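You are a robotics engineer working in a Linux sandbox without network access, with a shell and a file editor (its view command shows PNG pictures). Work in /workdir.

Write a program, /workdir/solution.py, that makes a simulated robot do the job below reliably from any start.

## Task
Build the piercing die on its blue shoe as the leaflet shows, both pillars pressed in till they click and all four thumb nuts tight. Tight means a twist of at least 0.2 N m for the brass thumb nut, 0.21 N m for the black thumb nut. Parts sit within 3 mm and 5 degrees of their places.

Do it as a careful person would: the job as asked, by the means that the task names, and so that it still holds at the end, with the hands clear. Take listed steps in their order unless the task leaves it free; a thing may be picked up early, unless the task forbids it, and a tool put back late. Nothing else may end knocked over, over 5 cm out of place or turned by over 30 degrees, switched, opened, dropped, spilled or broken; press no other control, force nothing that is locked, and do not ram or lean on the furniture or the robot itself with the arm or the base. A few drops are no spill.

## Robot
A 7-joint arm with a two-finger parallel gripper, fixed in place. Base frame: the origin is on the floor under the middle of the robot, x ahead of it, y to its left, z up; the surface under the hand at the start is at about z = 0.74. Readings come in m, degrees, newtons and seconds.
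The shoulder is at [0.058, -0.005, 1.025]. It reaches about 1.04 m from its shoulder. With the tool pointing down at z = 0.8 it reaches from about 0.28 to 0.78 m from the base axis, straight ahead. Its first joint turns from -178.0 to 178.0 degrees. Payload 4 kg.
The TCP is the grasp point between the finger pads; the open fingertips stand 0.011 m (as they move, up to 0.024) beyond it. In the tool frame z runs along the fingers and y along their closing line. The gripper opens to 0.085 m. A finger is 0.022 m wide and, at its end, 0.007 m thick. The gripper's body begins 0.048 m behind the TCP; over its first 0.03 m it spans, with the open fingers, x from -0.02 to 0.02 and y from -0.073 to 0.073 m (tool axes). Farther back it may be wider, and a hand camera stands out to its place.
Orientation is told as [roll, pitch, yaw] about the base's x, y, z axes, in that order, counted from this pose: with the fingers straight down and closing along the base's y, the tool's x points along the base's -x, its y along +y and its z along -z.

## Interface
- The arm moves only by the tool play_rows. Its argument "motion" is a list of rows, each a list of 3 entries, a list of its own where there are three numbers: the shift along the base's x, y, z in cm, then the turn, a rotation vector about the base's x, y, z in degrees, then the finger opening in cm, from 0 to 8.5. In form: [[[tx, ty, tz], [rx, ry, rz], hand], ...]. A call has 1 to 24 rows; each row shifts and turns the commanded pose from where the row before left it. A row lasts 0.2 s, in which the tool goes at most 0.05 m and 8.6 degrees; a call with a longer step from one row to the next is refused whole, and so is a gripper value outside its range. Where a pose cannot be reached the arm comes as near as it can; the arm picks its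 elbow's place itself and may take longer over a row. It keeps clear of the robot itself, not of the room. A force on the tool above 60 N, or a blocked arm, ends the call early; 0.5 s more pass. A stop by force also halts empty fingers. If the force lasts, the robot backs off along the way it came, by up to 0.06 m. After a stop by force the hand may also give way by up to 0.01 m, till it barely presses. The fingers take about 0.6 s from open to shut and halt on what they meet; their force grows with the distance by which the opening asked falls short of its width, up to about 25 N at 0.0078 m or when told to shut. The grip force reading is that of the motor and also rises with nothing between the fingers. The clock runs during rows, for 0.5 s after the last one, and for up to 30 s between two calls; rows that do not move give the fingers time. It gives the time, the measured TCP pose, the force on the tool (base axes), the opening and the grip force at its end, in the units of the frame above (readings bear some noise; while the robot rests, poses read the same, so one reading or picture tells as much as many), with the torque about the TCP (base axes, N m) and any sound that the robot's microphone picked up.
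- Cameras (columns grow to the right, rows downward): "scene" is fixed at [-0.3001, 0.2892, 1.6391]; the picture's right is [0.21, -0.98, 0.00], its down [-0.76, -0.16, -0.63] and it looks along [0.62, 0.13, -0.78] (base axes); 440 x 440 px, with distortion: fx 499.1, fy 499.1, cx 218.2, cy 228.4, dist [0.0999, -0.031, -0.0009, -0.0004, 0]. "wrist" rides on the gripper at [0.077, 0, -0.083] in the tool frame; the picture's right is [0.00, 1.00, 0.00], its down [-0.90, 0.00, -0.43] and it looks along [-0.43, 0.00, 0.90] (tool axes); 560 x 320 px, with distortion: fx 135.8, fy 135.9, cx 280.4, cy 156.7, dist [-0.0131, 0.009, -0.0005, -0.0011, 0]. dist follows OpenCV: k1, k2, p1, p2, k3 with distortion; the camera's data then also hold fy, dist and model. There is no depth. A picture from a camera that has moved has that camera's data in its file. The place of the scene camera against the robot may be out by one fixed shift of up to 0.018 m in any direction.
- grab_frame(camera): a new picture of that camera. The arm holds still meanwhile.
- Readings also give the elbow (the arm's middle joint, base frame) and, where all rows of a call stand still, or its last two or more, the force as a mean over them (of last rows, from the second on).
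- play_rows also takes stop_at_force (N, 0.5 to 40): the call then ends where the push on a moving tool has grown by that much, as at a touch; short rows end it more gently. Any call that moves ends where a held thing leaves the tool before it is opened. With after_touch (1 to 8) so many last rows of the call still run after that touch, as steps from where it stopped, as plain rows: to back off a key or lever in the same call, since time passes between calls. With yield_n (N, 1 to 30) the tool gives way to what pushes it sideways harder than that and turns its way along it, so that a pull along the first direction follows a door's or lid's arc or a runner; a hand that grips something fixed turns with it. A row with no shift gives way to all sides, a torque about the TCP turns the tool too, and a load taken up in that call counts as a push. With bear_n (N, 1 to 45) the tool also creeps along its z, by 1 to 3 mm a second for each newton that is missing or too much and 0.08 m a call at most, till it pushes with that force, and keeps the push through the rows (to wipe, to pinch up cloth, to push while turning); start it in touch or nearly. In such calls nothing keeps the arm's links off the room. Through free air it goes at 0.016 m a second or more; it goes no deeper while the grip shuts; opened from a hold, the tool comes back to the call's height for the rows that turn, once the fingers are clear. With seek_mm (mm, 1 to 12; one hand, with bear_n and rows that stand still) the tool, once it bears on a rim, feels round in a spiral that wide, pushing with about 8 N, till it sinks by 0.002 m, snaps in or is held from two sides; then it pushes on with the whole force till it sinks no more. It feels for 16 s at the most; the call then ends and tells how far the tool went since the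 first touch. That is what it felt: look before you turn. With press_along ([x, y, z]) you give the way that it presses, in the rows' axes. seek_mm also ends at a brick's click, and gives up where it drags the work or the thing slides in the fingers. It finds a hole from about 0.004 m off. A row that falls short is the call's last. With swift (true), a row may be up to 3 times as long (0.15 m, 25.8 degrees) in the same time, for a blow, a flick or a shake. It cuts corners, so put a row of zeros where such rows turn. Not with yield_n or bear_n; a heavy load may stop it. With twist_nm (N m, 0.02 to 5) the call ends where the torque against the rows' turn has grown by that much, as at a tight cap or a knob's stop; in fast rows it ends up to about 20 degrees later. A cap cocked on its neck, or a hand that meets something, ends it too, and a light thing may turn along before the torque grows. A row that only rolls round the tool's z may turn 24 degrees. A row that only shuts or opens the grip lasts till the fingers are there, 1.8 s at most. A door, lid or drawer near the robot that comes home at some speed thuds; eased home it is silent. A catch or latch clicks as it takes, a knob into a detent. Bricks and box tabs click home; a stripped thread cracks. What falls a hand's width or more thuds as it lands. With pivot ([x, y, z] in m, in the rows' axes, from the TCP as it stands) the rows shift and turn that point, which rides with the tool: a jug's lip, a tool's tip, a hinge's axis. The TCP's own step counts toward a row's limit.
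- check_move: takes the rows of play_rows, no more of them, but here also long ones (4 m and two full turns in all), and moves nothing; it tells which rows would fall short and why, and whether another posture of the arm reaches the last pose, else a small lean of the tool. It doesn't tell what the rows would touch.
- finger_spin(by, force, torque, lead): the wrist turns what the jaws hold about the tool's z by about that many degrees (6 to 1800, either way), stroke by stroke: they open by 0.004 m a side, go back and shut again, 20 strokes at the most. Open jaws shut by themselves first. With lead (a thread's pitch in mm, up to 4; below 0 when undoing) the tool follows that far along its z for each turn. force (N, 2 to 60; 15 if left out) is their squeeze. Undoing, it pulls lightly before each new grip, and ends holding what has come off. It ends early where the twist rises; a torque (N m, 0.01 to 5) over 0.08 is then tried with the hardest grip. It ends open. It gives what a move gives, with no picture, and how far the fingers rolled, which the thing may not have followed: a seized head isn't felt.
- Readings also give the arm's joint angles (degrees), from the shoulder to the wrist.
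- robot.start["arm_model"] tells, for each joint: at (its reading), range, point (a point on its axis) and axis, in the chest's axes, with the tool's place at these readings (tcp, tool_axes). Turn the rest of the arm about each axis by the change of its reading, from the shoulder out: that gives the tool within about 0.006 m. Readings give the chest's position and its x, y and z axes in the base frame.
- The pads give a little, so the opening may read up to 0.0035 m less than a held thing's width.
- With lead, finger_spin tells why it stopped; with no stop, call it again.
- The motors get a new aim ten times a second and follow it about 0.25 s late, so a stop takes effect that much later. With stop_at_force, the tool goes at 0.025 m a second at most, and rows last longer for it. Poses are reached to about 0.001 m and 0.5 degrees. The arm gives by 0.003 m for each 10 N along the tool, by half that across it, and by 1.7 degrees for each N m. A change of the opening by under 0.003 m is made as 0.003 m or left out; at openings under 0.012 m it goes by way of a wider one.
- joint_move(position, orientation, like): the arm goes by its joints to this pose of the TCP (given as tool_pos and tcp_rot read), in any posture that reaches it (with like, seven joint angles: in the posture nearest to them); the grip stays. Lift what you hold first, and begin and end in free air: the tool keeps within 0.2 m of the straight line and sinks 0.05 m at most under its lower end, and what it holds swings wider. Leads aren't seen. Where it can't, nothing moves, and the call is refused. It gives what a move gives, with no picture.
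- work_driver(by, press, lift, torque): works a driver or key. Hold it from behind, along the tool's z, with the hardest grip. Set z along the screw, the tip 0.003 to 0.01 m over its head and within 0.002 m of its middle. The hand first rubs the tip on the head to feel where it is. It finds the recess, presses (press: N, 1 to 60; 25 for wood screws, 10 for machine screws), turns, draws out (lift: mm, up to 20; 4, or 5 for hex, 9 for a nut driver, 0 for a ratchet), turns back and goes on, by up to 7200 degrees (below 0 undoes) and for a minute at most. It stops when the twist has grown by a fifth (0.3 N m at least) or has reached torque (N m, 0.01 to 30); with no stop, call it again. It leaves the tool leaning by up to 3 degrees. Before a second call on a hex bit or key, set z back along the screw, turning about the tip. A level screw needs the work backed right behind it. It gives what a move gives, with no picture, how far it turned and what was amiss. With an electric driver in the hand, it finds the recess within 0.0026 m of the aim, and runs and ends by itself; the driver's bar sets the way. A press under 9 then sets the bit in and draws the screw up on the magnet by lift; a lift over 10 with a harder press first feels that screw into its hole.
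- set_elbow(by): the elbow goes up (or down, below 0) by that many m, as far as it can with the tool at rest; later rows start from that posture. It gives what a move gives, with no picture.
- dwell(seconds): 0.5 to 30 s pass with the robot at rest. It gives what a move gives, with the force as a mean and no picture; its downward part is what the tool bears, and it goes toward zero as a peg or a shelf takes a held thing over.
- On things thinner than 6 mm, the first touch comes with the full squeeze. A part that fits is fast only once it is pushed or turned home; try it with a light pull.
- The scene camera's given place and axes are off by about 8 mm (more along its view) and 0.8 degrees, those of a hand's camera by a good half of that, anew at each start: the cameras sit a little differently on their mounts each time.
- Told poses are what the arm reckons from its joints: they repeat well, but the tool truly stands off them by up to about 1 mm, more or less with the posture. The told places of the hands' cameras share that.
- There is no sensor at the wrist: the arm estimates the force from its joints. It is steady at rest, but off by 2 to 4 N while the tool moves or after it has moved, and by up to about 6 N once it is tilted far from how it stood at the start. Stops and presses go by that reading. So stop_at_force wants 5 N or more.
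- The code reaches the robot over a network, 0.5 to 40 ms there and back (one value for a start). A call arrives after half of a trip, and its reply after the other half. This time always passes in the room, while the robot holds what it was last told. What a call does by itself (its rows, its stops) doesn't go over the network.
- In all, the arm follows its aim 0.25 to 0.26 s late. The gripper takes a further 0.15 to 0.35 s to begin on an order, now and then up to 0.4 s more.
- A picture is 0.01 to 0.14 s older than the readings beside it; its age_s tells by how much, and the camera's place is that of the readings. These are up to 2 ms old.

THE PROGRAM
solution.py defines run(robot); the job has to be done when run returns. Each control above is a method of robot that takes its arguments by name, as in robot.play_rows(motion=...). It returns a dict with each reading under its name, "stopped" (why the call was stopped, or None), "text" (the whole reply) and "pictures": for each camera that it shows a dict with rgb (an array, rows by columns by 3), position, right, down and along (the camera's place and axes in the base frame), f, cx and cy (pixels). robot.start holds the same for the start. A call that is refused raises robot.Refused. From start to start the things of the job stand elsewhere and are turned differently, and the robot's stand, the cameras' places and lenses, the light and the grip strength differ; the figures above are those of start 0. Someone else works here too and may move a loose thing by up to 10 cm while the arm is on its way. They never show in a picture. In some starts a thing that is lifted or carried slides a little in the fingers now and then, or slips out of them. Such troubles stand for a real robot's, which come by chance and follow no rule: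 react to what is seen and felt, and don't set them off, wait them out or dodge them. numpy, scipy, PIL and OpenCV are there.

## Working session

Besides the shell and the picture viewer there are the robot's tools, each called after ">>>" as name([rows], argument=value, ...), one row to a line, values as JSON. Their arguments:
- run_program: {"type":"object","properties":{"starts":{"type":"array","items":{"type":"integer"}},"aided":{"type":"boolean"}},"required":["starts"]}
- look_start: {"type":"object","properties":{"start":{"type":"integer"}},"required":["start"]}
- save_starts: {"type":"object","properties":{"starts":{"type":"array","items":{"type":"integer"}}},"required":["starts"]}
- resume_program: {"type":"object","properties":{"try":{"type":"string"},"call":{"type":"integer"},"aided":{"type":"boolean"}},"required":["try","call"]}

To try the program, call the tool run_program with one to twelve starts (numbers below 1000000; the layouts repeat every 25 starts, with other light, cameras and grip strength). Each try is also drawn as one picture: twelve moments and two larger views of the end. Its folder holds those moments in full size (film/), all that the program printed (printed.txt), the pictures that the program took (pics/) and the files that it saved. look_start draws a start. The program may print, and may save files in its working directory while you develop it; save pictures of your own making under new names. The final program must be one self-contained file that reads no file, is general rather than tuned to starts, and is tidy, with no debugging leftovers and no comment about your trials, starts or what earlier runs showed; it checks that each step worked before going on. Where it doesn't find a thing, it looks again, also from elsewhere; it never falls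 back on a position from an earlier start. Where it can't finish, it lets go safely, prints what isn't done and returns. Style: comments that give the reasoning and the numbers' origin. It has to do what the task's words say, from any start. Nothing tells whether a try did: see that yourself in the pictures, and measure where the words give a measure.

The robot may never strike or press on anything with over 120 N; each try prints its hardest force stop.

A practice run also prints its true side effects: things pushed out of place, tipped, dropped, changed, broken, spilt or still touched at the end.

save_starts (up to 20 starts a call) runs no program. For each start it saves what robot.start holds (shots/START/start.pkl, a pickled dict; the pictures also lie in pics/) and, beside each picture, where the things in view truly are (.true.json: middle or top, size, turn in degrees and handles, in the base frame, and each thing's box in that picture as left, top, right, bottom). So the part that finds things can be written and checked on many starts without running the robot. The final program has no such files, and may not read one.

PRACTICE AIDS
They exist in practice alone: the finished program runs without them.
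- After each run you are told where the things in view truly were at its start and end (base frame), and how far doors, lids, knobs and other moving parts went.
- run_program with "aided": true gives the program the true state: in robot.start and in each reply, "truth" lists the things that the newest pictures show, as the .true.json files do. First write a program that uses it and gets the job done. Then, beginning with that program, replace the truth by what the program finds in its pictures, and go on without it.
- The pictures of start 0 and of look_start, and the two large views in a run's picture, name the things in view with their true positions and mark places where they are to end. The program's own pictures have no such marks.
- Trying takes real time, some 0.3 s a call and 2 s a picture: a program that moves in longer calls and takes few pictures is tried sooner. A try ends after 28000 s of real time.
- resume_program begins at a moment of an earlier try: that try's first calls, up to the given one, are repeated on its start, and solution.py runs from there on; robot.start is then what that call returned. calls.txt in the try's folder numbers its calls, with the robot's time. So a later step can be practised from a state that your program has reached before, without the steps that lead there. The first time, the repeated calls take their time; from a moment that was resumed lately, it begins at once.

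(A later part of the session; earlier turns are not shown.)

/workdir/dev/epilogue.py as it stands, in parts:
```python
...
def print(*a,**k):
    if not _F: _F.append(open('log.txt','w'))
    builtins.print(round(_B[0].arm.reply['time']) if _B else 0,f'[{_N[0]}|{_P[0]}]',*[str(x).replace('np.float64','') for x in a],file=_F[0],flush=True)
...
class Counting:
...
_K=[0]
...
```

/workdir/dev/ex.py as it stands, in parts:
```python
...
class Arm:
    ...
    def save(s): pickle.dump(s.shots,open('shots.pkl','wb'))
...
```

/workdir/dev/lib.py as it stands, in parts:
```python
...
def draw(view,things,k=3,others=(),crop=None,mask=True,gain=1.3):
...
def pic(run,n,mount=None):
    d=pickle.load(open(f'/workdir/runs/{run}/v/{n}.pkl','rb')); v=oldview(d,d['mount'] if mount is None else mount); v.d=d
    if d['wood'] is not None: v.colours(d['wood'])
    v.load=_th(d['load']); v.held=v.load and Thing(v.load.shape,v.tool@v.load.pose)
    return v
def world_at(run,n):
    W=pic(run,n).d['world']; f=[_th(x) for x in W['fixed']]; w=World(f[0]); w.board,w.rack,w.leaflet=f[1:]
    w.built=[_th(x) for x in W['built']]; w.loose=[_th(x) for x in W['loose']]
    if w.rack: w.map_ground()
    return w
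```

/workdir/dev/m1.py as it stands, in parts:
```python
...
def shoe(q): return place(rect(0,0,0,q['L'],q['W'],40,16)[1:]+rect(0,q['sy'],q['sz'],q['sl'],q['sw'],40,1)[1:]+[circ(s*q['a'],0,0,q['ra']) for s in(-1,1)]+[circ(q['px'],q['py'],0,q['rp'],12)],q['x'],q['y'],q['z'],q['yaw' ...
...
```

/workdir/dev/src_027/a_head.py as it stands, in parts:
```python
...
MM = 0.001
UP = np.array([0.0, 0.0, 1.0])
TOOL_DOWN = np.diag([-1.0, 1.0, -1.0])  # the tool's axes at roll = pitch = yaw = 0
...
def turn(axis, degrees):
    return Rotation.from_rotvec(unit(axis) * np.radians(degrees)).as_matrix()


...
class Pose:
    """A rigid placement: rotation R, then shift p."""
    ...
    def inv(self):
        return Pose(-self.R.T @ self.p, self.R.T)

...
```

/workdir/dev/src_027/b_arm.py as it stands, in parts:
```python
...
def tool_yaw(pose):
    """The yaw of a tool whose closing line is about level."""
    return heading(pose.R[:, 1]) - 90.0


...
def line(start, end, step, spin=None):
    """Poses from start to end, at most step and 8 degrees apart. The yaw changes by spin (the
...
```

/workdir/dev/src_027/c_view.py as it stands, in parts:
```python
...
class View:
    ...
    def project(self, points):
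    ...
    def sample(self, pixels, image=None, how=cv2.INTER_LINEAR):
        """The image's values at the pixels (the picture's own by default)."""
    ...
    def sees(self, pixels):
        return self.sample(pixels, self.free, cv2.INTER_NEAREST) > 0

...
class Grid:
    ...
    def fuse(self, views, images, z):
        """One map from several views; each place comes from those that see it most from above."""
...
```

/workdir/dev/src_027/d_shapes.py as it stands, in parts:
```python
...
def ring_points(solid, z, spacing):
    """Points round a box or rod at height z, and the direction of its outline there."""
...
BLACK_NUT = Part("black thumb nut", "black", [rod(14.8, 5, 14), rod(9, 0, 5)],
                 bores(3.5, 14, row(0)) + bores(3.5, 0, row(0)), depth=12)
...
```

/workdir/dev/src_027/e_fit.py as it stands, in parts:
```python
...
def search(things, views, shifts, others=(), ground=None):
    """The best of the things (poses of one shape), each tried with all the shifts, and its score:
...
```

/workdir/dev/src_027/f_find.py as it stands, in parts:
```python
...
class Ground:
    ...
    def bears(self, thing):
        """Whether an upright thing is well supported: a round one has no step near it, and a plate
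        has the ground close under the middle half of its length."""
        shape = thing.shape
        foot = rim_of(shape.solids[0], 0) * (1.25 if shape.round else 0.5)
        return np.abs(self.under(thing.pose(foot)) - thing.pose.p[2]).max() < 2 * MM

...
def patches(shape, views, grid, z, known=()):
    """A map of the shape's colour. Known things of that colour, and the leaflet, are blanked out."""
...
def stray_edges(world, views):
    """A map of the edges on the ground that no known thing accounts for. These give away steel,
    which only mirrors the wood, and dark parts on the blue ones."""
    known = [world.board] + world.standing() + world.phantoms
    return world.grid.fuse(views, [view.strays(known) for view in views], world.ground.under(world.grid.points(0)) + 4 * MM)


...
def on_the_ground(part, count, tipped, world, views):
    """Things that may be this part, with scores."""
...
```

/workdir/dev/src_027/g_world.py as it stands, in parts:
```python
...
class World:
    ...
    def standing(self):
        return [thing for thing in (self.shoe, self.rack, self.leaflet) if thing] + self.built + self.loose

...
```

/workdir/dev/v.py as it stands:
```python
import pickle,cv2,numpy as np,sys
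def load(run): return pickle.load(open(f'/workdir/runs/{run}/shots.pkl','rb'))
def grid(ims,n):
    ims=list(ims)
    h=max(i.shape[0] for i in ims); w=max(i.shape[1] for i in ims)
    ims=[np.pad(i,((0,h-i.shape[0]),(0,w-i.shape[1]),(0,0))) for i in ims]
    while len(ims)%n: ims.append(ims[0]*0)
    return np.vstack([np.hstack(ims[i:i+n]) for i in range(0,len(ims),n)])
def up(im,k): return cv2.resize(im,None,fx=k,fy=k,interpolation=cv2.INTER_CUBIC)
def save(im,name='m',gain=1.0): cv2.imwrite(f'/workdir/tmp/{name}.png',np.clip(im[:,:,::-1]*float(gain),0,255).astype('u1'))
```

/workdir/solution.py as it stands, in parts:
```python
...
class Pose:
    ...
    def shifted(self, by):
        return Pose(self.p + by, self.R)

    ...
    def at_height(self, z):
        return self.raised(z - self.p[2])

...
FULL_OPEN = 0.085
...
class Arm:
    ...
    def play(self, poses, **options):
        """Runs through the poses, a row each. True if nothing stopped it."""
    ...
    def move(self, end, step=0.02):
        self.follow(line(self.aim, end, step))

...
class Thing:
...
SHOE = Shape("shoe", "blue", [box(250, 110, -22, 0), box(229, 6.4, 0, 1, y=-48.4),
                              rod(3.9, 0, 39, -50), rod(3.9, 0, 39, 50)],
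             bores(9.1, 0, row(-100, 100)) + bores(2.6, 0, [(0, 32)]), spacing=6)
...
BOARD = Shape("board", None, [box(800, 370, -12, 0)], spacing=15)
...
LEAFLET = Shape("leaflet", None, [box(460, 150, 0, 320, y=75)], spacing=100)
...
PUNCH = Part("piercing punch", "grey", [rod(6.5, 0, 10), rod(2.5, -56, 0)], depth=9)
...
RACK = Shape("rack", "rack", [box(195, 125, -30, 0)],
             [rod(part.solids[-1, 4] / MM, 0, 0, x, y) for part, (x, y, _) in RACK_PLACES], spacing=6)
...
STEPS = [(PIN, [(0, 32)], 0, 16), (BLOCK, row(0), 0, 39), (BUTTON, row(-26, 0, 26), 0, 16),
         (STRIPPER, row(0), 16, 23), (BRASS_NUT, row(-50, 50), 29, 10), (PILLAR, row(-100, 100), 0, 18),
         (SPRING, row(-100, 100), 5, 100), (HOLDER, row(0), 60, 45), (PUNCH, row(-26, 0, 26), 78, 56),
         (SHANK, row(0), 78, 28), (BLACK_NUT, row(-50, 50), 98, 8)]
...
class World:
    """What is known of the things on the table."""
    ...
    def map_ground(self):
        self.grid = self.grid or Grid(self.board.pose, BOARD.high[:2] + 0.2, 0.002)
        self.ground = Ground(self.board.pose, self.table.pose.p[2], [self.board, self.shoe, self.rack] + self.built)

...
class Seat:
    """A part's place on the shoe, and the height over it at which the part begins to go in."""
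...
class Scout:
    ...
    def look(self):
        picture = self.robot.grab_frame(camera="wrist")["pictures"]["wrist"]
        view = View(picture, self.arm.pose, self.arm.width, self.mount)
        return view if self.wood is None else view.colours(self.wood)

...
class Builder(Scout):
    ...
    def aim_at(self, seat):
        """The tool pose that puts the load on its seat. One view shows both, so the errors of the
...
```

```bash
cd /workdir; awk '/== 13 /,/== 15 /' runs/028_start17/log.txt | cut -c1-140 | grep -v peck | head -70
```

```text
1498 [877|114] == 13 piercing punch -26.0
1498 [877|114] plan piercing punch 0.0 0.1 lean 0 0 wrist 2 -54
1502 [880|115] take [-0.   0.2  0. ] joints [ 52.  47. -12.  65.  10.  69.  -4.]
1508 [883|115] grip 0.0128 [-0.6 -0.2 -0.3]
1508 [884|116] gauge [ 1.   0.3 -0. ] 0.0 0.87
1515 [887|117] slide 0.31 0.23 [ 1. -0.  5.] 0 
1515 [887|117] gauge [ 0.6 -0.5 -0. ] 0.4 0.49
1515 [887|117] aim [-0.4 -0.4 -0.4] 0.11 0.61 [(0.3)]
1521 [892|118] slide 0.26 0.2 [ 1.4 -0.   1.8] 4 
1521 [892|118] gauge [-1.6  0.7  0. ] 1.1 0.5
1521 [892|118] aim [-0.5 -0.2 -0.3] 0.2 0.73 [(0.8)]
1596 [956|119] slide 0.22 0.23 [-0. -0.  2.] 0 
1596 [956|119] gauge [ 0.4 -0.5 -0. ] 0.9 0.5
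1596 [956|119] aim [-0.3 -0.4 -0.3] 0.23 0.73 [(1.0)]
1655 [1009|120] slide 0.21 0.22 [-1.  0.  2.] 0 
1655 [1009|120] gauge [ 0.  -0.1 -0. ] 1.2 0.58
1655 [1009|120] aim [-0.5 -0.5 -0.3] 0.11 0.71 [(1.2)]
1676 [1023|120] down -1.4 [-0.3 -0.9] [ 2. -0.  2.]
1680 [1027|121] aim [-0.2 -0.  -0.3] 0.02 0.71 [(0.0)]
1680 [1027|121] seated 0.26 [ 0.5  0.5 36. ] 0.0
1689 [1031|121] touched 10.9
1693 [1032|121] pressed 2.7 False
1700 [1035|121] touched 3.0
1705 [1036|121] pressed 2.9 False
1705 [1036|121] TROUBLE it is not home
1767 [1066|132] study piercing punch -> ('piercing punch', (0.47), array([-31.4, -78.7, -18.2]), (84.9), 206)
1767 [1066|132] plan piercing punch 0.0 0.1 lean 0 0 wrist 22 -54
1779 [1069|133] take [0.6 0.5 0. ] joints [ 58.  55. -29.  53.  24.  77.  10.]
1785 [1072|133] grip 0.0128 [ 0.6 -0.3  0.1]
1785 [1073|134] gauge [ 0.7 -0.1 -0. ] 0.0 0.91
1794 [1077|135] slide 0.37 0.31 [1.  0.  1.9] 4 
1794 [1077|135] gauge [-0.4 -0.7  0. ] 0.6 0.76
1794 [1077|135] aim [-0.4 -0.2 -0.2] 0.1 0.7 [(0.5)]
1879 [1147|136] slide 0.24 0.24 [-1.  0.  5.] 0 
1879 [1147|136] gauge [ 0.3  0.2 -0. ] 0.8 0.55
1879 [1147|136] aim [-0.5  0.1 -0.4] 0.02 0.7 [(0.8)]
1946 [1205|137] slide 0.25 0.23 [ 1. -0.  3.] 0 
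1946 [1205|137] gauge [ 0.9  0.1 -0. ] 0.2 0.41
1946 [1205|137] aim [-0.5 -0.3  0. ] 0.05 0.58 [(0.1)]
1956 [1210|137] down 2.5 [ 0.2 -0.2] [ 1. -0. -0.]
1960 [1214|138] aim [-0.5  0.3 -0.4] -0.05 0.67 [(0.0)]
1960 [1214|138] seated 0.23 [ 0.5  0.5 38. ] 0.0
1969 [1218|138] touched 12.4
1974 [1219|138] pressed 2.9 False
1980 [1222|138] touched 3.1
1985 [1223|138] pressed 2.9 False
1985 [1223|138] TROUBLE it is not home
2034 [1250|149] study piercing punch -> ('piercing punch', (0.2), array([-282.2, -239.5,  -17.3]), (62.9), 172)
2034 [1250|149] plan piercing punch 0.0 0.1 lean 0 0 wrist -33 -54
2043 [1253|150] take [0.4 0.3 0. ] joints [ 49.  53. -34.  60.  28.  75. -49.]
2049 [1256|150] grip 0.0128 [-0.4 -0.3 -0.1]
2049 [1257|151] gauge [-0.1  0.1 -0. ] 0.0 0.78
2057 [1260|152] slide 0.28 0.24 [ 2.  -0.   1.9] 4 
2057 [1260|152] gauge [ 0.2 -0.3  0. ] 0.1 0.62
2057 [1260|152] aim [-0.4  0.4 -0.3] 0.03 0.74 [(0.2)]
2065 [1263|152] down 0.4 [ 0.8 -0.2] [ 2. -1.  5.]
2068 [1267|153] aim [ 0.   0.4 -0.4] -0.05 0.73 [(0.0)]
2068 [1267|153] seated 0.56 [-0.5 -0.5  1. ] 0.0
2078 [1272|153] touched 0.2
2078 [1272|153] == 14 piercing punch 0.0
2078 [1272|153] plan piercing punch 1.3 1.5 lean 55 30 wrist -94 -53
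2088 [1275|154] again piercing punch 0.25 [-4. -7.  0.]
2088 [1275|154] take [0. 0. 0.] joints [  83.   48.   12.  112.   68.   51. -152.]
2094 [1278|154] TROUBLE the fingers met something on the way down
2159 [1308|165] study piercing punch -> ('piercing punch', (0.51), array([-24.8, -90.6, -15.7]), (86.8), 216)
2174 [1315|168] study piercing punch -> ('piercing punch', (0.21), array([-299.8, -237.8,  -13.6]), (76.6), -1)
2174 [1315|168] plan piercing punch 0.6 2.1 lean 37 50 wrist -72 -59
2184 [1318|169] again piercing punch 0.54 [ 1. -1.  0.]
2184 [1318|169] take [ 1.7 -1.   0. ] joints [  85.   37.   31.  122.   56.   20. -122.]
2190 [1321|169] grip 0.0128 [0.  0.2 0.6]
```

```bash
cd /workdir; python3 - <<'E'
import json
d=json.load(open('shots/2/pics/000_scene.true.json'))
print(d.keys())
for t in d['things']:
    if t['name'] in('piercing punch','die spring','stripper plate','stop pin'): print(t)
E
cd dev; timeout 100 python3 t10.py 0 014_start0 2>&1 | tail -5
```

```text
dict_keys(['time_s', 'things'])
{'name': 'die spring', 'centre': [0.583, 0.143, 0.779], 'size': [0.032, 0.03, 0.055], 'yaw': 48.0, 'tilt': 0, 'foot_top_z': [0.752, 0.807], 'box': [289, 312, 308, 338]}
{'name': 'die spring', 'centre': [0.813, 0.314, 0.755], 'size': [0.032, 0.03, 0.055], 'yaw': -50.0, 'tilt': 90, 'foot_top_z': [0.733, 0.777], 'box': [358, 247, 382, 270]}
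{'name': 'stripper plate', 'centre': [0.203, 0.669, 0.755], 'size': [0.128, 0.036, 0.013], 'yaw': 67.0, 'tilt': 9, 'foot_top_z': [0.74, 0.771], 'box': [112, 167, 143, 197]}
{'name': 'stop pin', 'centre': [0.407, 0.576, 0.785], 'size': [0.014, 0.014, 0.038], 'yaw': -45.0, 'tilt': 0, 'foot_top_z': [0.766, 0.804], 'box': [196, 184, 202, 193]}
{'name': 'piercing punch', 'centre': [0.258, 0.626, 0.785], 'size': [0.013, 0.013, 0.066], 'yaw': -45.0, 'tilt': 0, 'foot_top_z': [0.752, 0.818], 'box': [142, 172, 147, 185]}
{'name': 'piercing punch', 'centre': [0.301, 0.583, 0.785], 'size': [0.013, 0.013, 0.066], 'yaw': -45.0, 'tilt': 0, 'foot_top_z': [0.752, 0.818], 'box': [157, 182, 163, 194]}
{'name': 'piercing punch', 'centre': [0.343, 0.541, 0.785], 'size': [0.013, 0.013, 0.066], 'yaw': -45.0, 'tilt': 0, 'foot_top_z': [0.752, 0.818], 'box': [174, 191, 179, 203]}
014_start0 10s    MISSING ['die spring', 'black thumb nut'] DOUBT die spring[119. 120.   6.]t0 black thumb nut[364. 146. -23.]t15
```

```bash
cd /workdir/dev; cat > t24.py <<'E'
"""first gauge bias by start and part"""
import sys,glob,re,collections,numpy as np
names=['stop pin','die block','die button','stripper plate','brass thumb nut','guide pillar','die spring','punch holder','piercing punch','shank plate','black thumb nut']
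print(' '*12,*[n[-9:].rjust(9) for n in names])
A=[]
for r in sys.argv[1].split(','):
 for f in sorted(glob.glob(f'/workdir/runs/{r}_start*/log.txt')):
  S=collections.defaultdict(list); prev=''; lean=0
  for l in open(f):
    m=re.search(r'== \d+ ([a-z ]+) ',l)
    if m: part=m.group(1)
    m=re.search(r'lean (\d+)',l)
    if m: lean=int(m.group(1))
    m=re.search(r'gauge \[(.*)\]',l)
    if m and ' grip ' in prev and lean<=20: S[part].append([float(x) for x in m.group(1).split()])
    prev=l
  a=[np.mean(S[n],0) if S[n] else [np.nan]*3 for n in names]; A.append(a)
  print(f.split('/')[3].ljust(12),*['%4.1f/%4.1f'%tuple(x[:2]) for x in a])
print(' '*12,*['%4.1f/%4.1f'%tuple(x[:2]) for x in np.nanmean(A,0)])
E
python3 t24.py 027,028
```

```text
              stop pin die block ie button per plate thumb nut de pillar ie spring ch holder ing punch ank plate thumb nut
027_start7    0.7/-0.2  0.7/-0.7  0.3/-0.3  0.4/-0.7  0.5/-0.1 -0.1/-0.3  0.5/-0.4  0.6/-0.3  0.7/-0.2  0.4/-0.1  0.8/-0.3
028_start14   1.6/ 0.2  0.8/ 0.6  0.4/ 0.1  0.6/ 0.2  0.7/-0.1  0.0/ 0.0  0.9/ 0.7  0.6/-0.2  0.5/ 0.2  0.3/ 0.3  0.9/ 0.0
028_start15   1.0/-0.2  0.7/-0.4  0.3/ 0.2  0.5/ 0.2  0.2/ 0.2 -0.5/ 0.3  0.7/ 0.9  0.5/-0.1  0.4/ 0.2  0.2/ 0.5  0.9/ 0.4
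028_start16   1.0/ 0.0  0.7/ 0.1  0.6/ 0.1  0.6/-0.1  0.7/ 0.1 -0.3/-0.3  0.7/-0.1  0.2/ 0.6  0.5/ 0.3  0.4/ 0.0  0.6/ 0.0
028_start17   1.2/ 0.1  0.2/-0.1  0.8/ 0.0  0.3/-0.5  1.0/-0.1  0.1/-0.0  0.8/ 0.0  1.0/ 0.1  0.5/ 0.1  nan/ nan  nan/ nan
028_start18   0.5/-0.2  0.8/-0.2  0.3/ 0.2  0.1/ 0.1  0.3/-0.2 -0.2/-0.1  0.4/ 0.0  0.5/-0.5  0.4/-0.1  0.0/ 0.3  0.3/ 0.0
028_start19   0.9/-0.2  0.9/-0.8  0.6/-0.2  0.7/-0.6  1.4/ 0.0  0.1/-0.6  0.8/-0.5  0.5/-0.3  0.6/-0.2  0.1/-0.5  0.4/-0.2
028_start20   0.6/-0.1  0.5/ 0.7  0.4/ 0.4  0.5/ 0.0  0.9/ 0.2  0.8/ 0.4  0.7/ 0.8  0.2/ 0.6  0.7/ 0.8  0.1/ 0.0  0.8/ 0.5
028_start21   0.7/ 0.0  0.4/ 0.7  0.1/ 0.5  0.7/ 0.3  0.7/ 0.3 -0.6/ 0.2  0.8/ 0.7  0.2/ 0.3  0.7/ 0.7  0.0/ 0.4  0.8/ 0.3
028_start22   0.9/-0.1  0.6/-0.3  0.9/ 0.3  0.4/-0.5  0.9/ 0.2  0.4/-0.3  0.8/ 0.1  0.7/-0.1  0.7/-0.0  0.2/ 0.0  0.5/ 0.3
028_start23   0.8/-0.1  0.7/ 0.2  0.3/-0.1  0.6/ 0.3  0.6/ 0.0 -0.1/-0.1  0.8/ 0.6  0.3/ 0.4  0.4/ 0.1  0.8/ 0.4  0.7/ 0.1
028_start24   1.8/-0.1  0.7/-0.6  1.1/ 0.0  0.2/ 0.1  1.0/ 0.2 -0.1/ 0.1  0.8/ 0.2  0.2/ 0.2  0.5/ 0.0  0.1/-0.1  0.9/ 0.1
028_start25   0.2/-0.2  0.1/-0.2  0.4/ 0.0  0.3/-0.1  0.6/ 0.3 -0.2/-0.3  0.1/ 0.1 -0.2/-0.2  0.9/-0.2  nan/ nan  nan/ nan
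              0.9/-0.1  0.6/-0.1  0.5/ 0.1  0.5/-0.1  0.7/ 0.1 -0.1/-0.1  0.7/ 0.2  0.4/ 0.0  0.6/ 0.1  0.2/ 0.1  0.7/ 0.1
```

```bash
cd /workdir/dev; cat > t25.py <<'E'
"""offset of the arm after going in, in tool axes"""
from lib import *
import re,collections
S=collections.defaultdict(list)
for r in sys.argv[1].split(','):
 for f in sorted(glob.glob(f'/workdir/runs/{r}_start*/log.txt')):
  run=f.split('/')[3]
  for l in open(f):
    m=re.search(r'== \d+ ([a-z ]+) ',l)
    if m: part=m.group(1)
    m=re.search(r'\|(\d+)\] (?:nut )?down (\S+) \[(.*?)\] \[(.*?)\]',l)
    if m:
        d=pickle.load(open(f'/workdir/runs/{run}/v/{int(m.group(1))-1}.pkl','rb')); R=Rotation.from_euler('xyz',d['read']['tcp_rot'],degrees=True).as_matrix()@TOOL_DOWN
        ax=turn(UP,tool_yaw(Pose(R=R)))@TOOL_DOWN
        S[part].append(np.r_[(np.r_[list(map(float,m.group(3).split())),0]@ax)[:2],(np.array(list(map(float,m.group(4).split())))@ax)[:2]])
for p,L in S.items(): print(p.ljust(16),len(L),'mean',np.mean(L,0).round(2),'sd',np.std(L,0).round(2))
E
python3 t25.py 027,028
```

```text
stop pin         13 mean [ 0.29 -0.05 -0.94  0.26] sd [0.45 0.21 1.15 1.1 ]
die block        13 mean [ 0.27 -0.11  0.62  0.11] sd [0.37 0.46 1.59 1.26]
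die button       40 mean [0.23 0.11 0.42 0.32] sd [0.36 0.25 1.39 1.06]
stripper plate   13 mean [ 0.21  0.07 -0.19 -0.33] sd [0.35 0.43 1.34 1.23]
brass thumb nut  26 mean [0.38 0.41 0.15 0.29] sd [0.39 0.37 1.08 1.37]
guide pillar     26 mean [ 0.4  -0.05 -0.7   0.38] sd [0.29 0.28 1.36 1.02]
die spring       26 mean [0.58 0.09 0.26 0.72] sd [0.5  0.21 1.47 1.14]
punch holder     13 mean [ 0.32  0.16  0.26 -0.65] sd [0.2  0.64 1.36 1.95]
piercing punch   39 mean [ 0.41 -0.   -0.31 -0.04] sd [0.47 0.4  1.26 1.44]
shank plate      11 mean [0.12 0.09 0.18 0.55] sd [0.29 0.37 1.37 1.56]
black thumb nut  29 mean [ 0.16  0.09  0.83 -1.08] sd [0.46 0.3  1.05 1.85]
```

```bash
cd /workdir/dev; cat > t26.py <<'E'
"""montage of the tips of held parts at the first aim"""
from lib import *
import re
ims=[]; want=sys.argv[2]
for r in sys.argv[1].split(','):
 for f in sorted(glob.glob(f'/workdir/runs/{r}_start*/log.txt')):
  run=f.split('/')[3]; L=open(f).read().split('\n'); fresh=False; n=0
  for i,l in enumerate(L):
    m=re.search(r'== \d+ ([a-z ]+) ',l)
    if m: part=m.group(1)
    if ' grip ' in l: fresh=True
    m=re.search(r'\|(\d+)\] aim',l)
    if m and fresh and want in part:
        fresh=False; k=0
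        while 'peck' in L[i+1+k]: k+=1
        n+=1
        if k==1 and n>1: continue
        v=pic(run,int(m.group(1))-1); tip=v.held.pose((0,0,v.held.shape.low[2]))
        v.rgb=v.rgb*(110/np.median(v.sample(v.project(tip)+np.random.uniform(-15,15,(200,2)))))
        im=draw(v,[],5,crop=(v.held.pose((0,0,v.held.shape.low[2]*.7)),22),mask=False,gain=1).copy()[:,40:-40].copy()
        c=v.project(v.held.pose((0,0,v.held.shape.low[2]*.7))); e=v.project(v.held.pose(ring_points(v.held.shape.solids[-1],v.held.shape.low[2],MM)[0])); y=int((e[:,1].min()-c[1])*5+110)
        cv2.line(im,(0,y),(40,y),(0,255,0)); cv2.line(im,(100,y),(140,y),(0,255,0))
        cv2.putText(im,f'{run[9:]} p{k}',(3,14),0,.5,(255,255,0),1); ims.append(im)
save(grid(ims,8))
E
python3 t26.py 027,028 punch | tail -3; python3 t26.py 027,028 piercing
```

```text
(no output)
```

View /workdir/tmp/m.png

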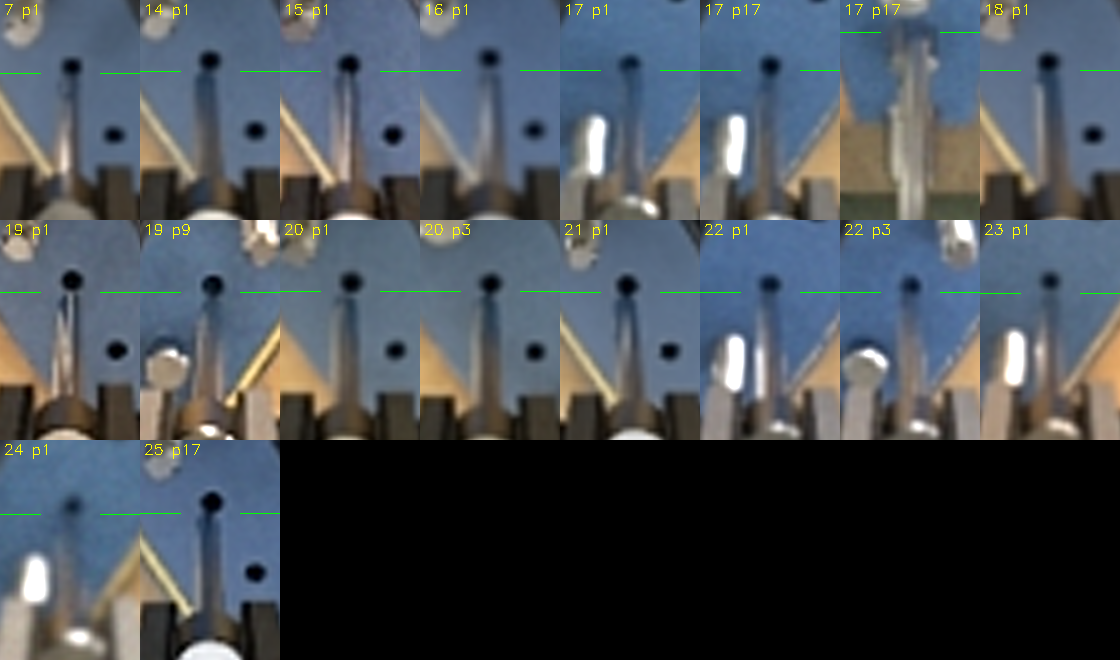

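```bash
cd /workdir/dev; cat > mkexp.py <<'E'
"""python3 mkexp.py FILE RUN PIC : solution.py = sources + logging + FILE's experiment(b), restored from the state at picture PIC of RUN"""
import glob,sys
src='\n\n'.join(open(f).read().rstrip('\n')+'\n' for f in sorted(glob.glob('/workdir/dev/src/[a-r]_*.py')))
src+='\n\nSTOP_AFTER=99\nRESUME=None\n'+open('/workdir/dev/epilogue.py').read()+f'''
SEATS=[Seat(p,pl,h,e) for p,pls,h,e in STEPS for pl in pls]
def restore(robot):
    d=pickle.load(open('/workdir/runs/{sys.argv[2]}/v/{sys.argv[3]}.pkl','rb')); W=d['world']; b=Builder(robot)
    SH={{s.name:s for s in [SHOE,BOARD,RACK,LEAFLET]+[x[0] for x in STEPS]}}
    th=lambda d: d and Thing(SH[d[0]],Pose(d[1],d[2]))
    f=[th(x) for x in W['fixed']]; w=b.world=World(f[0]); w.board,w.rack,w.leaflet=f[1:]
    w.built=[th(x) for x in W['built']]; w.loose=[th(x) for x in W['loose']]; w.map_ground()
    b.mount,b.wood,b.load=d['mount'],d['wood'],th(d['load']); b.arm.opening=0.0 if b.load else min(b.arm.width,FULL_OPEN)
    c=pickle.load(open('/workdir/runs/{sys.argv[2]}/w/%d.pkl'%len(w.built),'rb')).get('clutter'); w.clutter=None if c is None else c.astype(np.float32)
    _K[0]=len(w.built)
    return b
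def true(b,name):
    T=b.robot.grab_frame(camera='wrist').get('truth') or []
    T=T['things'] if isinstance(T,dict) else T
    T=sorted([t for t in T if t['name']==name],key=lambda t:np.linalg.norm(t['centre']-b.arm.pose.p))
    return T and (T[0]['centre'],T[0]['tilt'])
def run(robot):
    try: experiment(restore(Counting(robot)))
    except Exception: print(traceback.format_exc()); builtins.print(traceback.format_exc()[-600:])
'''+open(sys.argv[1]).read()
open('/workdir/solution.py','w').write(src); compile(src,'s','exec')
E
mkdir -p x; cat > x/e1.py <<'E'
def experiment(b):
    arm=b.arm; seat=SEATS[13]; tool=b.aim_at(seat); mouth=tool.p[2]+seat.entry; axes=turn(UP,tool_yaw(tool))[:,:2]
    print(true(b,'piercing punch'),true(b,'punch holder'),(arm.pose@b.load.pose)(PUNCH.middle).round(4))
    hover=arm.aim
    for y in (0,):
      for x in (2,1.5,1,.5,0,-.5,-1,-1.5,-2,-2.5,-3):
        arm.move(tool.at_height(mouth+2*MM).shifted(axes@[x*MM,y*MM]))
        arm.play(line(arm.aim,arm.aim.at_height(mouth-1.4*MM),1.2*MM)+[arm.aim.at_height(mouth-1.4*MM)]*2)
        print(x,y,'z',round((arm.pose.p[2]-mouth)*1000,2),'xy',((arm.pose.p-tool.p)@axes*1000).round(1),np.round(arm.reply['wrist_force'],1))
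        arm.play(line(arm.aim,arm.aim.at_height(mouth+2*MM),5*MM))
      arm.move(hover); b.look(); print(true(b,'piercing punch'))
E
python3 mkexp.py x/e1.py 028_start25 73; grep -n "^46[0-3]\b" ../runs/028_start25/calls.txt | cut -c1-150
```

```text
460:460 901.6 s play_rows
461:461 901.6 s grab_frame
462:462 902.8 s play_rows
463:463 905.4 s play_rows
```

>>> resume_program(try="028_start25", call=461, aided=true)

```text
start 25: the program ran to its end; ended at 940 s after 39 calls; force stops 0; side effects: die punch2 is still touched; picture: runs/029_start25/film.png
truly, at the start (base frame, m): die spring middle [0.554, 0.414, 0.779], turned 138.0 degrees; die spring middle [0.662, 0.174, 0.779], turned 73.0 degrees; die block middle [0.09, 0.631, 0.76], turned -66.0 degrees; stripper plate middle [0.073, 0.524, 0.758], turned -54.0 degrees; punch holder middle [0.252, 0.308, 0.775], turned -55.0 degrees; shank plate middle [0.48, 0.197, 0.779], turned 15.0 degrees; stop pin middle [0.301, 0.612, 0.785], turned -45.0 degrees; die button middle [0.561, 0.298, 0.76], turned -166.0 degrees; piercing punch middle [0.152, 0.661, 0.785], turned -45.0 degrees; die button middle [0.304, 0.352, 0.76], turned -65.0 degrees; piercing punch middle [0.194, 0.619, 0.785], turned -45.0 degrees; die button middle [0.699, 0.276, 0.76], turned 59.0 degrees; piercing punch middle [0.237, 0.576, 0.785], turned -45.0 degrees; guide pillar middle [0.205, 0.707, 0.825], turned -45.0 degrees; guide pillar middle [0.255, 0.658, 0.825], turned -45.0 degrees; brass thumb nut middle [0.556, 0.062, 0.759], turned 163.0 degrees
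truly, at the end (base frame, m): die spring middle [0.456, 0.343, 0.807], turned 139.0 degrees; die spring middle [0.315, 0.484, 0.807], turned 118.0 degrees; die block middle [0.385, 0.413, 0.782], turned -45.0 degrees; stripper plate middle [0.385, 0.414, 0.796], turned -45.0 degrees; punch holder middle [0.385, 0.414, 0.857], turned -45.0 degrees; shank plate middle [0.48, 0.197, 0.779], turned 15.0 degrees; stop pin middle [0.408, 0.437, 0.777], turned -89.0 degrees; piercing punch middle [0.152, 0.661, 0.785], turned -45.0 degrees; piercing punch middle [0.194, 0.619, 0.785], turned -45.0 degrees; piercing punch middle [0.366, 0.431, 0.896], turned -15.0 degrees; guide pillar middle [0.315, 0.484, 0.818], turned -61.0 degrees; guide pillar middle [0.456, 0.343, 0.818], turned -75.0 degrees; black thumb nut middle [0.746, 0.26, 0.75], turned 132.0 degrees; black thumb nut middle [0.58, 0.238, 0.759], turned -88.0 degrees; die shoe middle [0.385, 0.414, 0.781], turned -45.0 degrees; die parts board middle [0.35, 0.378, 0.761], turned -45.0 degrees
```

```bash
cd /workdir; cat $(ls -d runs/* | tail -1)/log.txt
```

```text
902 [1|1] slide 0.49 0.47 [ 1.  -0.   1.9] 4 
902 [1|1] gauge [ 0.2  0.4 -0. ] 0.2 0.84
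902 [1|1] aim [ 0.2  0.2 -0.2] -0.29 0.72 [(0.2)]
902 [3|1] ([0.366, 0.431, 0.897], 0) ([0.385, 0.414, 0.857], 0) [0.3661 0.4317 0.8961]
904 [5|1] 2 0 z 0.27 xy [1.8 0.1] [-1.7 -1.4  3.8]
908 [8|1] 1.5 0 z 0.37 xy [1.  0.7] [-1.1 -1.8  4.2]
911 [11|1] 1 0 z 0.47 xy [1.4 0.4] [-1.  -1.8  3.2]
914 [14|1] 0.5 0 z 0.27 xy [ 0.7 -0.3] [-0.3 -1.4  3.6]
918 [17|1] 0 0 z -1.43 xy [-0.9  0.4] [ 0.5 -1.3  0.6]
921 [20|1] -0.5 0 z -1.43 xy [-0.8  0.5] [ 0.2 -1.7 -0.8]
924 [23|1] -1 0 z -1.43 xy [-0.8  0. ] [ 0.8 -2.4 -0.3]
928 [26|1] -1.5 0 z 0.37 xy [-1.9  0. ] [-0.7 -1.5  3.9]
931 [29|1] -2 0 z 0.27 xy [-2.8  0.1] [ 0.4 -1.6  1.7]
934 [32|1] -2.5 0 z 0.47 xy [-3.   0.3] [ 0.3 -2.   2.6]
938 [35|1] -3 0 z 0.57 xy [-3.1  0.4] [-0.8 -1.7  4.5]
940 [39|2] ([0.366, 0.431, 0.896], 0)
```

```bash
cd /workdir
grep -E "study|== (0|17|18) |Stopped|aside" runs/028_start18/log.txt | cut -c1-170; echo; grep -E "study|== (0|17|18) |Stopped|aside" runs/028_start19/log.txt | cut -c1-170; cd dev; cat t14.py t20.py
```

```text
60 [33|13] == 0 stop pin 0.0
520 [275|53] study black thumb nut -> ('black thumb nut', (0.18), array([  87.2, -272.1,  -18.6]), (105.5), 160)
1053 [556|94] == 17 black thumb nut -50.0
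1224 [633|98] == 18 black thumb nut 50.0
1269 [656|109] study black thumb nut -> ('black thumb nut', (0.16), array([  80.4, -262.5,  -24.5]), (34.1), 86)
1317 [679|120] study black thumb nut -> ('black thumb nut', (0.24), array([488.5, 309.7, -16.9]), (118.8), 219)
1340 [687|123] study black thumb nut -> ('black thumb nut', (0.19), array([-140.9, -260.2,  -17.2]), (72.7), 88)
1365 [696|126] study black thumb nut -> ('black thumb nut', (0.18), array([-271.7, -359.5,  -22.8]), (42.7), 95)
1380 [703|129] study black thumb nut -> ('black thumb nut', (0.22), array([  58.5, -249.9,  -19.9]), (102.0), 90)
1406 [719|137] Stopped: no black thumb nut is to be seen. Not fitted: black thumb nut.

98 [40|16] study stripper plate -> ('stripper plate', (0.61), array([-371.5,  -70.3,  -15.5]), (0.0), -60)
121 [49|19] study brass thumb nut -> ('brass thumb nut', (0.61), array([105.5, 125.2, -15. ]), (0.0), 72)
143 [58|22] study die button -> ('die button', (0.59), array([168.5, 128.4, -14. ]), (0.0), 128)
143 [58|22] == 0 stop pin 0.0
1135 [598|90] == 17 black thumb nut -50.0
1210 [637|109] study black thumb nut -> ('black thumb nut', (0.23), array([331.8, 322.9, -25.5]), (95.5), -9)
1220 [643|112] study black thumb nut -> ('black thumb nut', (0.12), array([442.7, 324.7, -24.8]), (29.9), -117)
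1228 [649|115] study black thumb nut -> ('black thumb nut', (0.29), array([356.7, 309.3, -19.3]), (97.7), 194)
1241 [656|118] study black thumb nut -> ('black thumb nut', (0.36), array([-302.8,  311.6,  -21.6]), (57.4), 120)
1288 [680|129] study black thumb nut -> ('black thumb nut', (0.54), array([ 169.8, -243.7,  -21.5]), (45.2), -90)
1300 [686|132] study black thumb nut -> ('black thumb nut', (0.21), array([-302.3, -306.9,  -20.5]), (43.6), 66)
1300 [686|132] study black thumb nut -> None
1300 [686|132] aside black thumb nut 0.3 0.5 lean 18 30 wrist 29 0 tilt 0
1343 [708|137] study black thumb nut -> ('black thumb nut', (0.61), array([ 178.7, -189.6,  -15. ]), (0.0), -5)
1509 [781|141] == 18 black thumb nut 50.0
1583 [820|160] study black thumb nut -> ('black thumb nut', (0.25), array([333. , 321.3, -24.1]), (100.6), -4)
1593 [826|163] study black thumb nut -> ('black thumb nut', (0.12), array([441.4, 327.3, -22.8]), (55.8), -95)
1601 [832|166] study black thumb nut -> ('black thumb nut', (0.29), array([356.5, 306.9, -20. ]), (96.4), 194)
1622 [840|169] study black thumb nut -> ('black thumb nut', (0.2), array([-259. , -362.1,  -22.6]), (43.9), 89)
1668 [864|180] study black thumb nut -> ('black thumb nut', (0.21), array([-300.4, -314.3,  -22.2]), (47.7), 89)
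1684 [871|183] study black thumb nut -> ('black thumb nut', (0.19), array([  47.6, -247. ,  -18.6]), (107.7), 90)
1684 [871|183] Stopped: no black thumb nut is to be seen. Not fitted: black thumb nut.
from lib import *
import sys
r=sys.argv[1]; ns=[int(x) for x in sys.argv[2].split(',')]; half=int(sys.argv[3])
seats=[Seat(p,pl,h,e) for p,pls,h,e in STEPS for pl in pls]
ims=[]
for n in ns:
    v=pic(r,n); w=world_at(r,n); s=seats[len(w.built)]; t=Thing(s.part,w.shoe.pose@s.local)
    th=[v.held or t]+w.built[-4:]
    im=draw(v,th,4,crop=(t.pose(UP*s.part.top),half),mask=False,others=th+w.built+[w.shoe]).copy(); cv2.putText(im,str(n),(5,20),0,.7,(255,255,0),2); ims.append(im)
save(grid(ims,3))
"""find dropped parts offline: t20.py  (cases: run, first pic of sweep, part)"""
from lib import *
import re
def setup(r,n):
    L=open(f'/workdir/runs/{r}/log.txt').read()
    k=int(re.search(r'\[\d+\|(\d+)\] == 0',L)[1]); w0=world_at(r,k); mount=pic(r,k).d['mount']; wood=pic(r,k).d['wood']
    first=[i for i in range(20) if pic(r,i).d['wood'] is not None][0]
    sv=[pic(r,i,mount).colours(wood) for i in range(first,first+8)]
    w=world_at(r,n); w.clutter=cv2.dilate(stray_edges(w0,sv),np.ones((5,5),np.uint8))
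    return w,[pic(r,i) for i in range(n,n+8)]
def is_sweep(r,n):
    w=world_at(r,n); s=w.shoe.pose.inv()
    a=[s(pic(r,i).camera.p) for i in (n,n+1)]
    return abs(a[0][0]-.11)<.04 and abs(a[1][0]-.33)<.05 and a[0][2]>.2
if __name__=='__main__':
  ims=[]
  for r,n0,part,p in (('024_start0',104,PUNCH,None),('024_start0',123,PUNCH,(0.191,0.376,0.757)),('024_start8',196,PUNCH,(0.478,-0.237,0.757)),('024_start7',27,PIN,(0.438,0.474,0.781)),('024_start12',24,PIN,(0.441,0.468,0.781)),('024_start9',68,PILLAR,(0.474,-0.215,0.784)),('024_start2',92,PUNCH,(0.605,0.505,0.745)),('024_start3',106,PUNCH,(0.665,-0.148,0.745)),('024_start5',122,PILLAR,(0.477,-0.203,0.784))):
    n=next(n for n in range(n0,n0+30) if is_sweep(r,n))
    w,vs=setup(r,n); w.loose=[t for t in w.loose if t.shape is not part or t.pose.tilt<1]; t0=time.time()
    f=sorted(on_the_ground(part,1,True,w,vs),key=lambda e:-e[1])
    print(r,n,part.name,round(time.time()-t0,1),[(round(s,2),round(t.pose.tilt),p and round(np.linalg.norm(t.middle-p)*1000)) for t,s in f])
    m=np.maximum(stray_edges(w,vs)-w.clutter,0); ims.append((np.dstack([m,m,np.maximum(m,.5*w.clutter)])*255).astype('u1')[::-1][50:-50,50:-50])
  save(grid(ims,3))
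```

```bash
cd /workdir/dev; cat > t27.py <<'E'
"""t27.py RUN x,y,z pics... : crops round a world point, raw and black layer"""
from lib import *
r=sys.argv[1]; p=np.array(list(map(float,sys.argv[2].split(',')))); ims=[]
a,b=map(int,sys.argv[3].split('-')); lay=sys.argv[4] if len(sys.argv)>4 else 'black'
V=[(n,pic(r,n)) for n in range(a,b+1)]; V=[(n,v) for n,v in V if v.sees(v.project(p))]
V=sorted(V,key=lambda e:np.linalg.norm(e[1].camera.p-p))[:3]
w=world_at(r,b); print((w.shoe.pose.inv()(p)*1000).round(),[(t.shape.name,(w.shoe.pose.inv()(t.middle)*1000).round()) for t in w.loose if np.linalg.norm(t.middle-p)<.08 or t.shape is BLACK_NUT])
for n,v in V:
    im=draw(v,w.loose,4,crop=(p,25),mask=False).copy(); cv2.putText(im,str(n),(5,20),0,.7,(255,255,0),2); ims.append(im)
    if lay in v.layers: v.rgb=np.dstack([v.layers[lay]*190]*3); ims.append(draw(v,[],4,crop=(p,25),mask=False))
save(grid(ims,6),os.environ.get('O','m'))
E
O=a python3 t27.py 028_start18 0.412,0.07,0.759 98-105;  O=b python3 t27.py 028_start19 0.733,0.342,0.752 141-148; O=c python3 t27.py 028_start19 0.733,0.342,0.752 149-157; python3 -c "
import cv2,numpy as np
cv2.imwrite('/workdir/tmp/m.png',np.vstack([cv2.imread(f'/workdir/tmp/{x}.png') for x in 'abc']))"
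```

```text
[ 213. -225.  -15.] []
[247. 146. -21.] []
[247. 146. -21.] []
```

View /workdir/tmp/m.png

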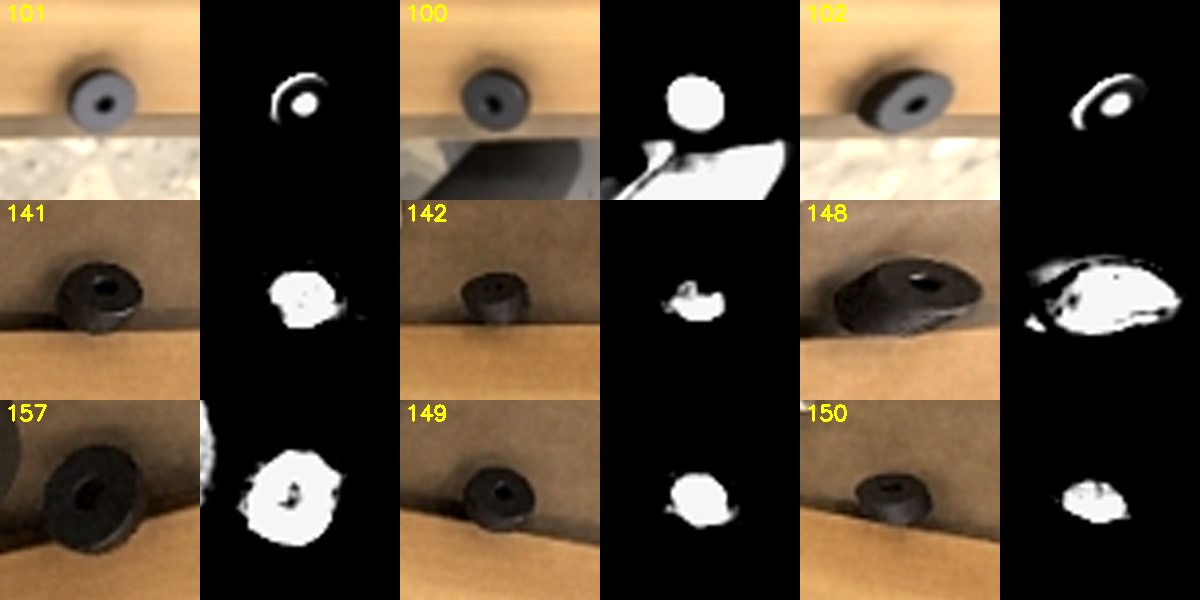

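```bash
cd /workdir/dev; cat > t28.py <<'E'
"""t28.py RUN first_pic margin x,y,z : the finder on one sweep"""
from lib import *
import lib
r=sys.argv[1]; n=int(sys.argv[2]); p=np.array(list(map(float,sys.argv[4].split(','))))
w=world_at(r,n); w.margin=float(sys.argv[3]); w.clutter=pickle.load(open(f'/workdir/runs/{r}/w/0.pkl','rb'))['clutter'].astype(np.float32)
V=[pic(r,i) for i in range(n,n+8)]; part=SH[sys.argv[5]] if len(sys.argv)>5 else BLACK_NUT; I=w.shoe.pose.inv()
for tipped in (False,True):
    print(tipped,[(round(s,2),(I(t.middle)*1000).round().astype(int).tolist(),round(t.pose.tilt),round(np.linalg.norm(t.middle-p)*1000),bool(w.ground.bears(t))) for t,s in on_the_ground(part,1,tipped,w,V)])
z=w.board.pose.p[2]+.8*part.top; known=w.standing()
m=patches(part,V,w.grid,z,known); e=np.maximum(stray_edges(w,V)-w.clutter,0); rgb=np.dstack([w.grid.fuse(V,[v.rgb[...,i].copy() for v in V],z) for i in range(3)])
save(np.hstack([rgb[::-1],np.dstack([m,m,e])[::-1]*255]),os.environ.get('O','m'))
E
O=a python3 t28.py 028_start18 98 .07 0.412,0.07,0.759;  O=b python3 t28.py 028_start19 141 .07 0.733,0.342,0.752; python3 -c "
import cv2,numpy as np
cv2.imwrite('/workdir/tmp/m.png',np.vstack([cv2.imread(f'/workdir/tmp/{x}.png') for x in 'ab']))"; python3 - <<'E'
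import pickle
for s in(18,19):
  for k in (0,7,8,17,18):
    print(s,k,[(x[0],x[1].round(3).tolist()) for x in pickle.load(open(f'/workdir/runs/028_start{s}/w/{k}.pkl','rb'))['world']['loose'] if 'black' in x[0]])
E
```

```text
False [(np.float64(0.21), [76, -263, -27], 0, 143, True), (np.float64(0.23), [368, 198, -27], 0, 450, True), (np.float64(0.14), [-464, -289, -27], 0, 680, True)]
True [(np.float64(0.33), [85, -266, -19], 90, 134, False), (np.float64(0.29), [359, 199, -18], 105, 448, False), (np.float64(0.31), [-127, -256, -19], 75, 341, False)]
False [(np.float64(0.17), [-66, -290, -27], 0, 537, True), (np.float64(0.2), [81, -264, -27], 0, 443, True), (np.float64(0.22), [-299, -264, -27], 0, 683, True)]
True [(np.float64(0.31), [-61, -284, -19], 90, 530, False), (np.float64(0.29), [-305, -265, -19], 90, 689, False), (np.float64(0.3), [82, -266, -25], 15, 444, False)]
18 0 [('black thumb nut', [0.623, 0.114, 0.752])]
18 7 [('black thumb nut', [0.623, 0.114, 0.752])]
18 8 [('black thumb nut', [0.623, 0.114, 0.752])]
18 17 [('black thumb nut', [0.623, 0.114, 0.752])]
18 18 []
19 0 []
19 7 []
19 8 []
19 17 []
19 18 []
```

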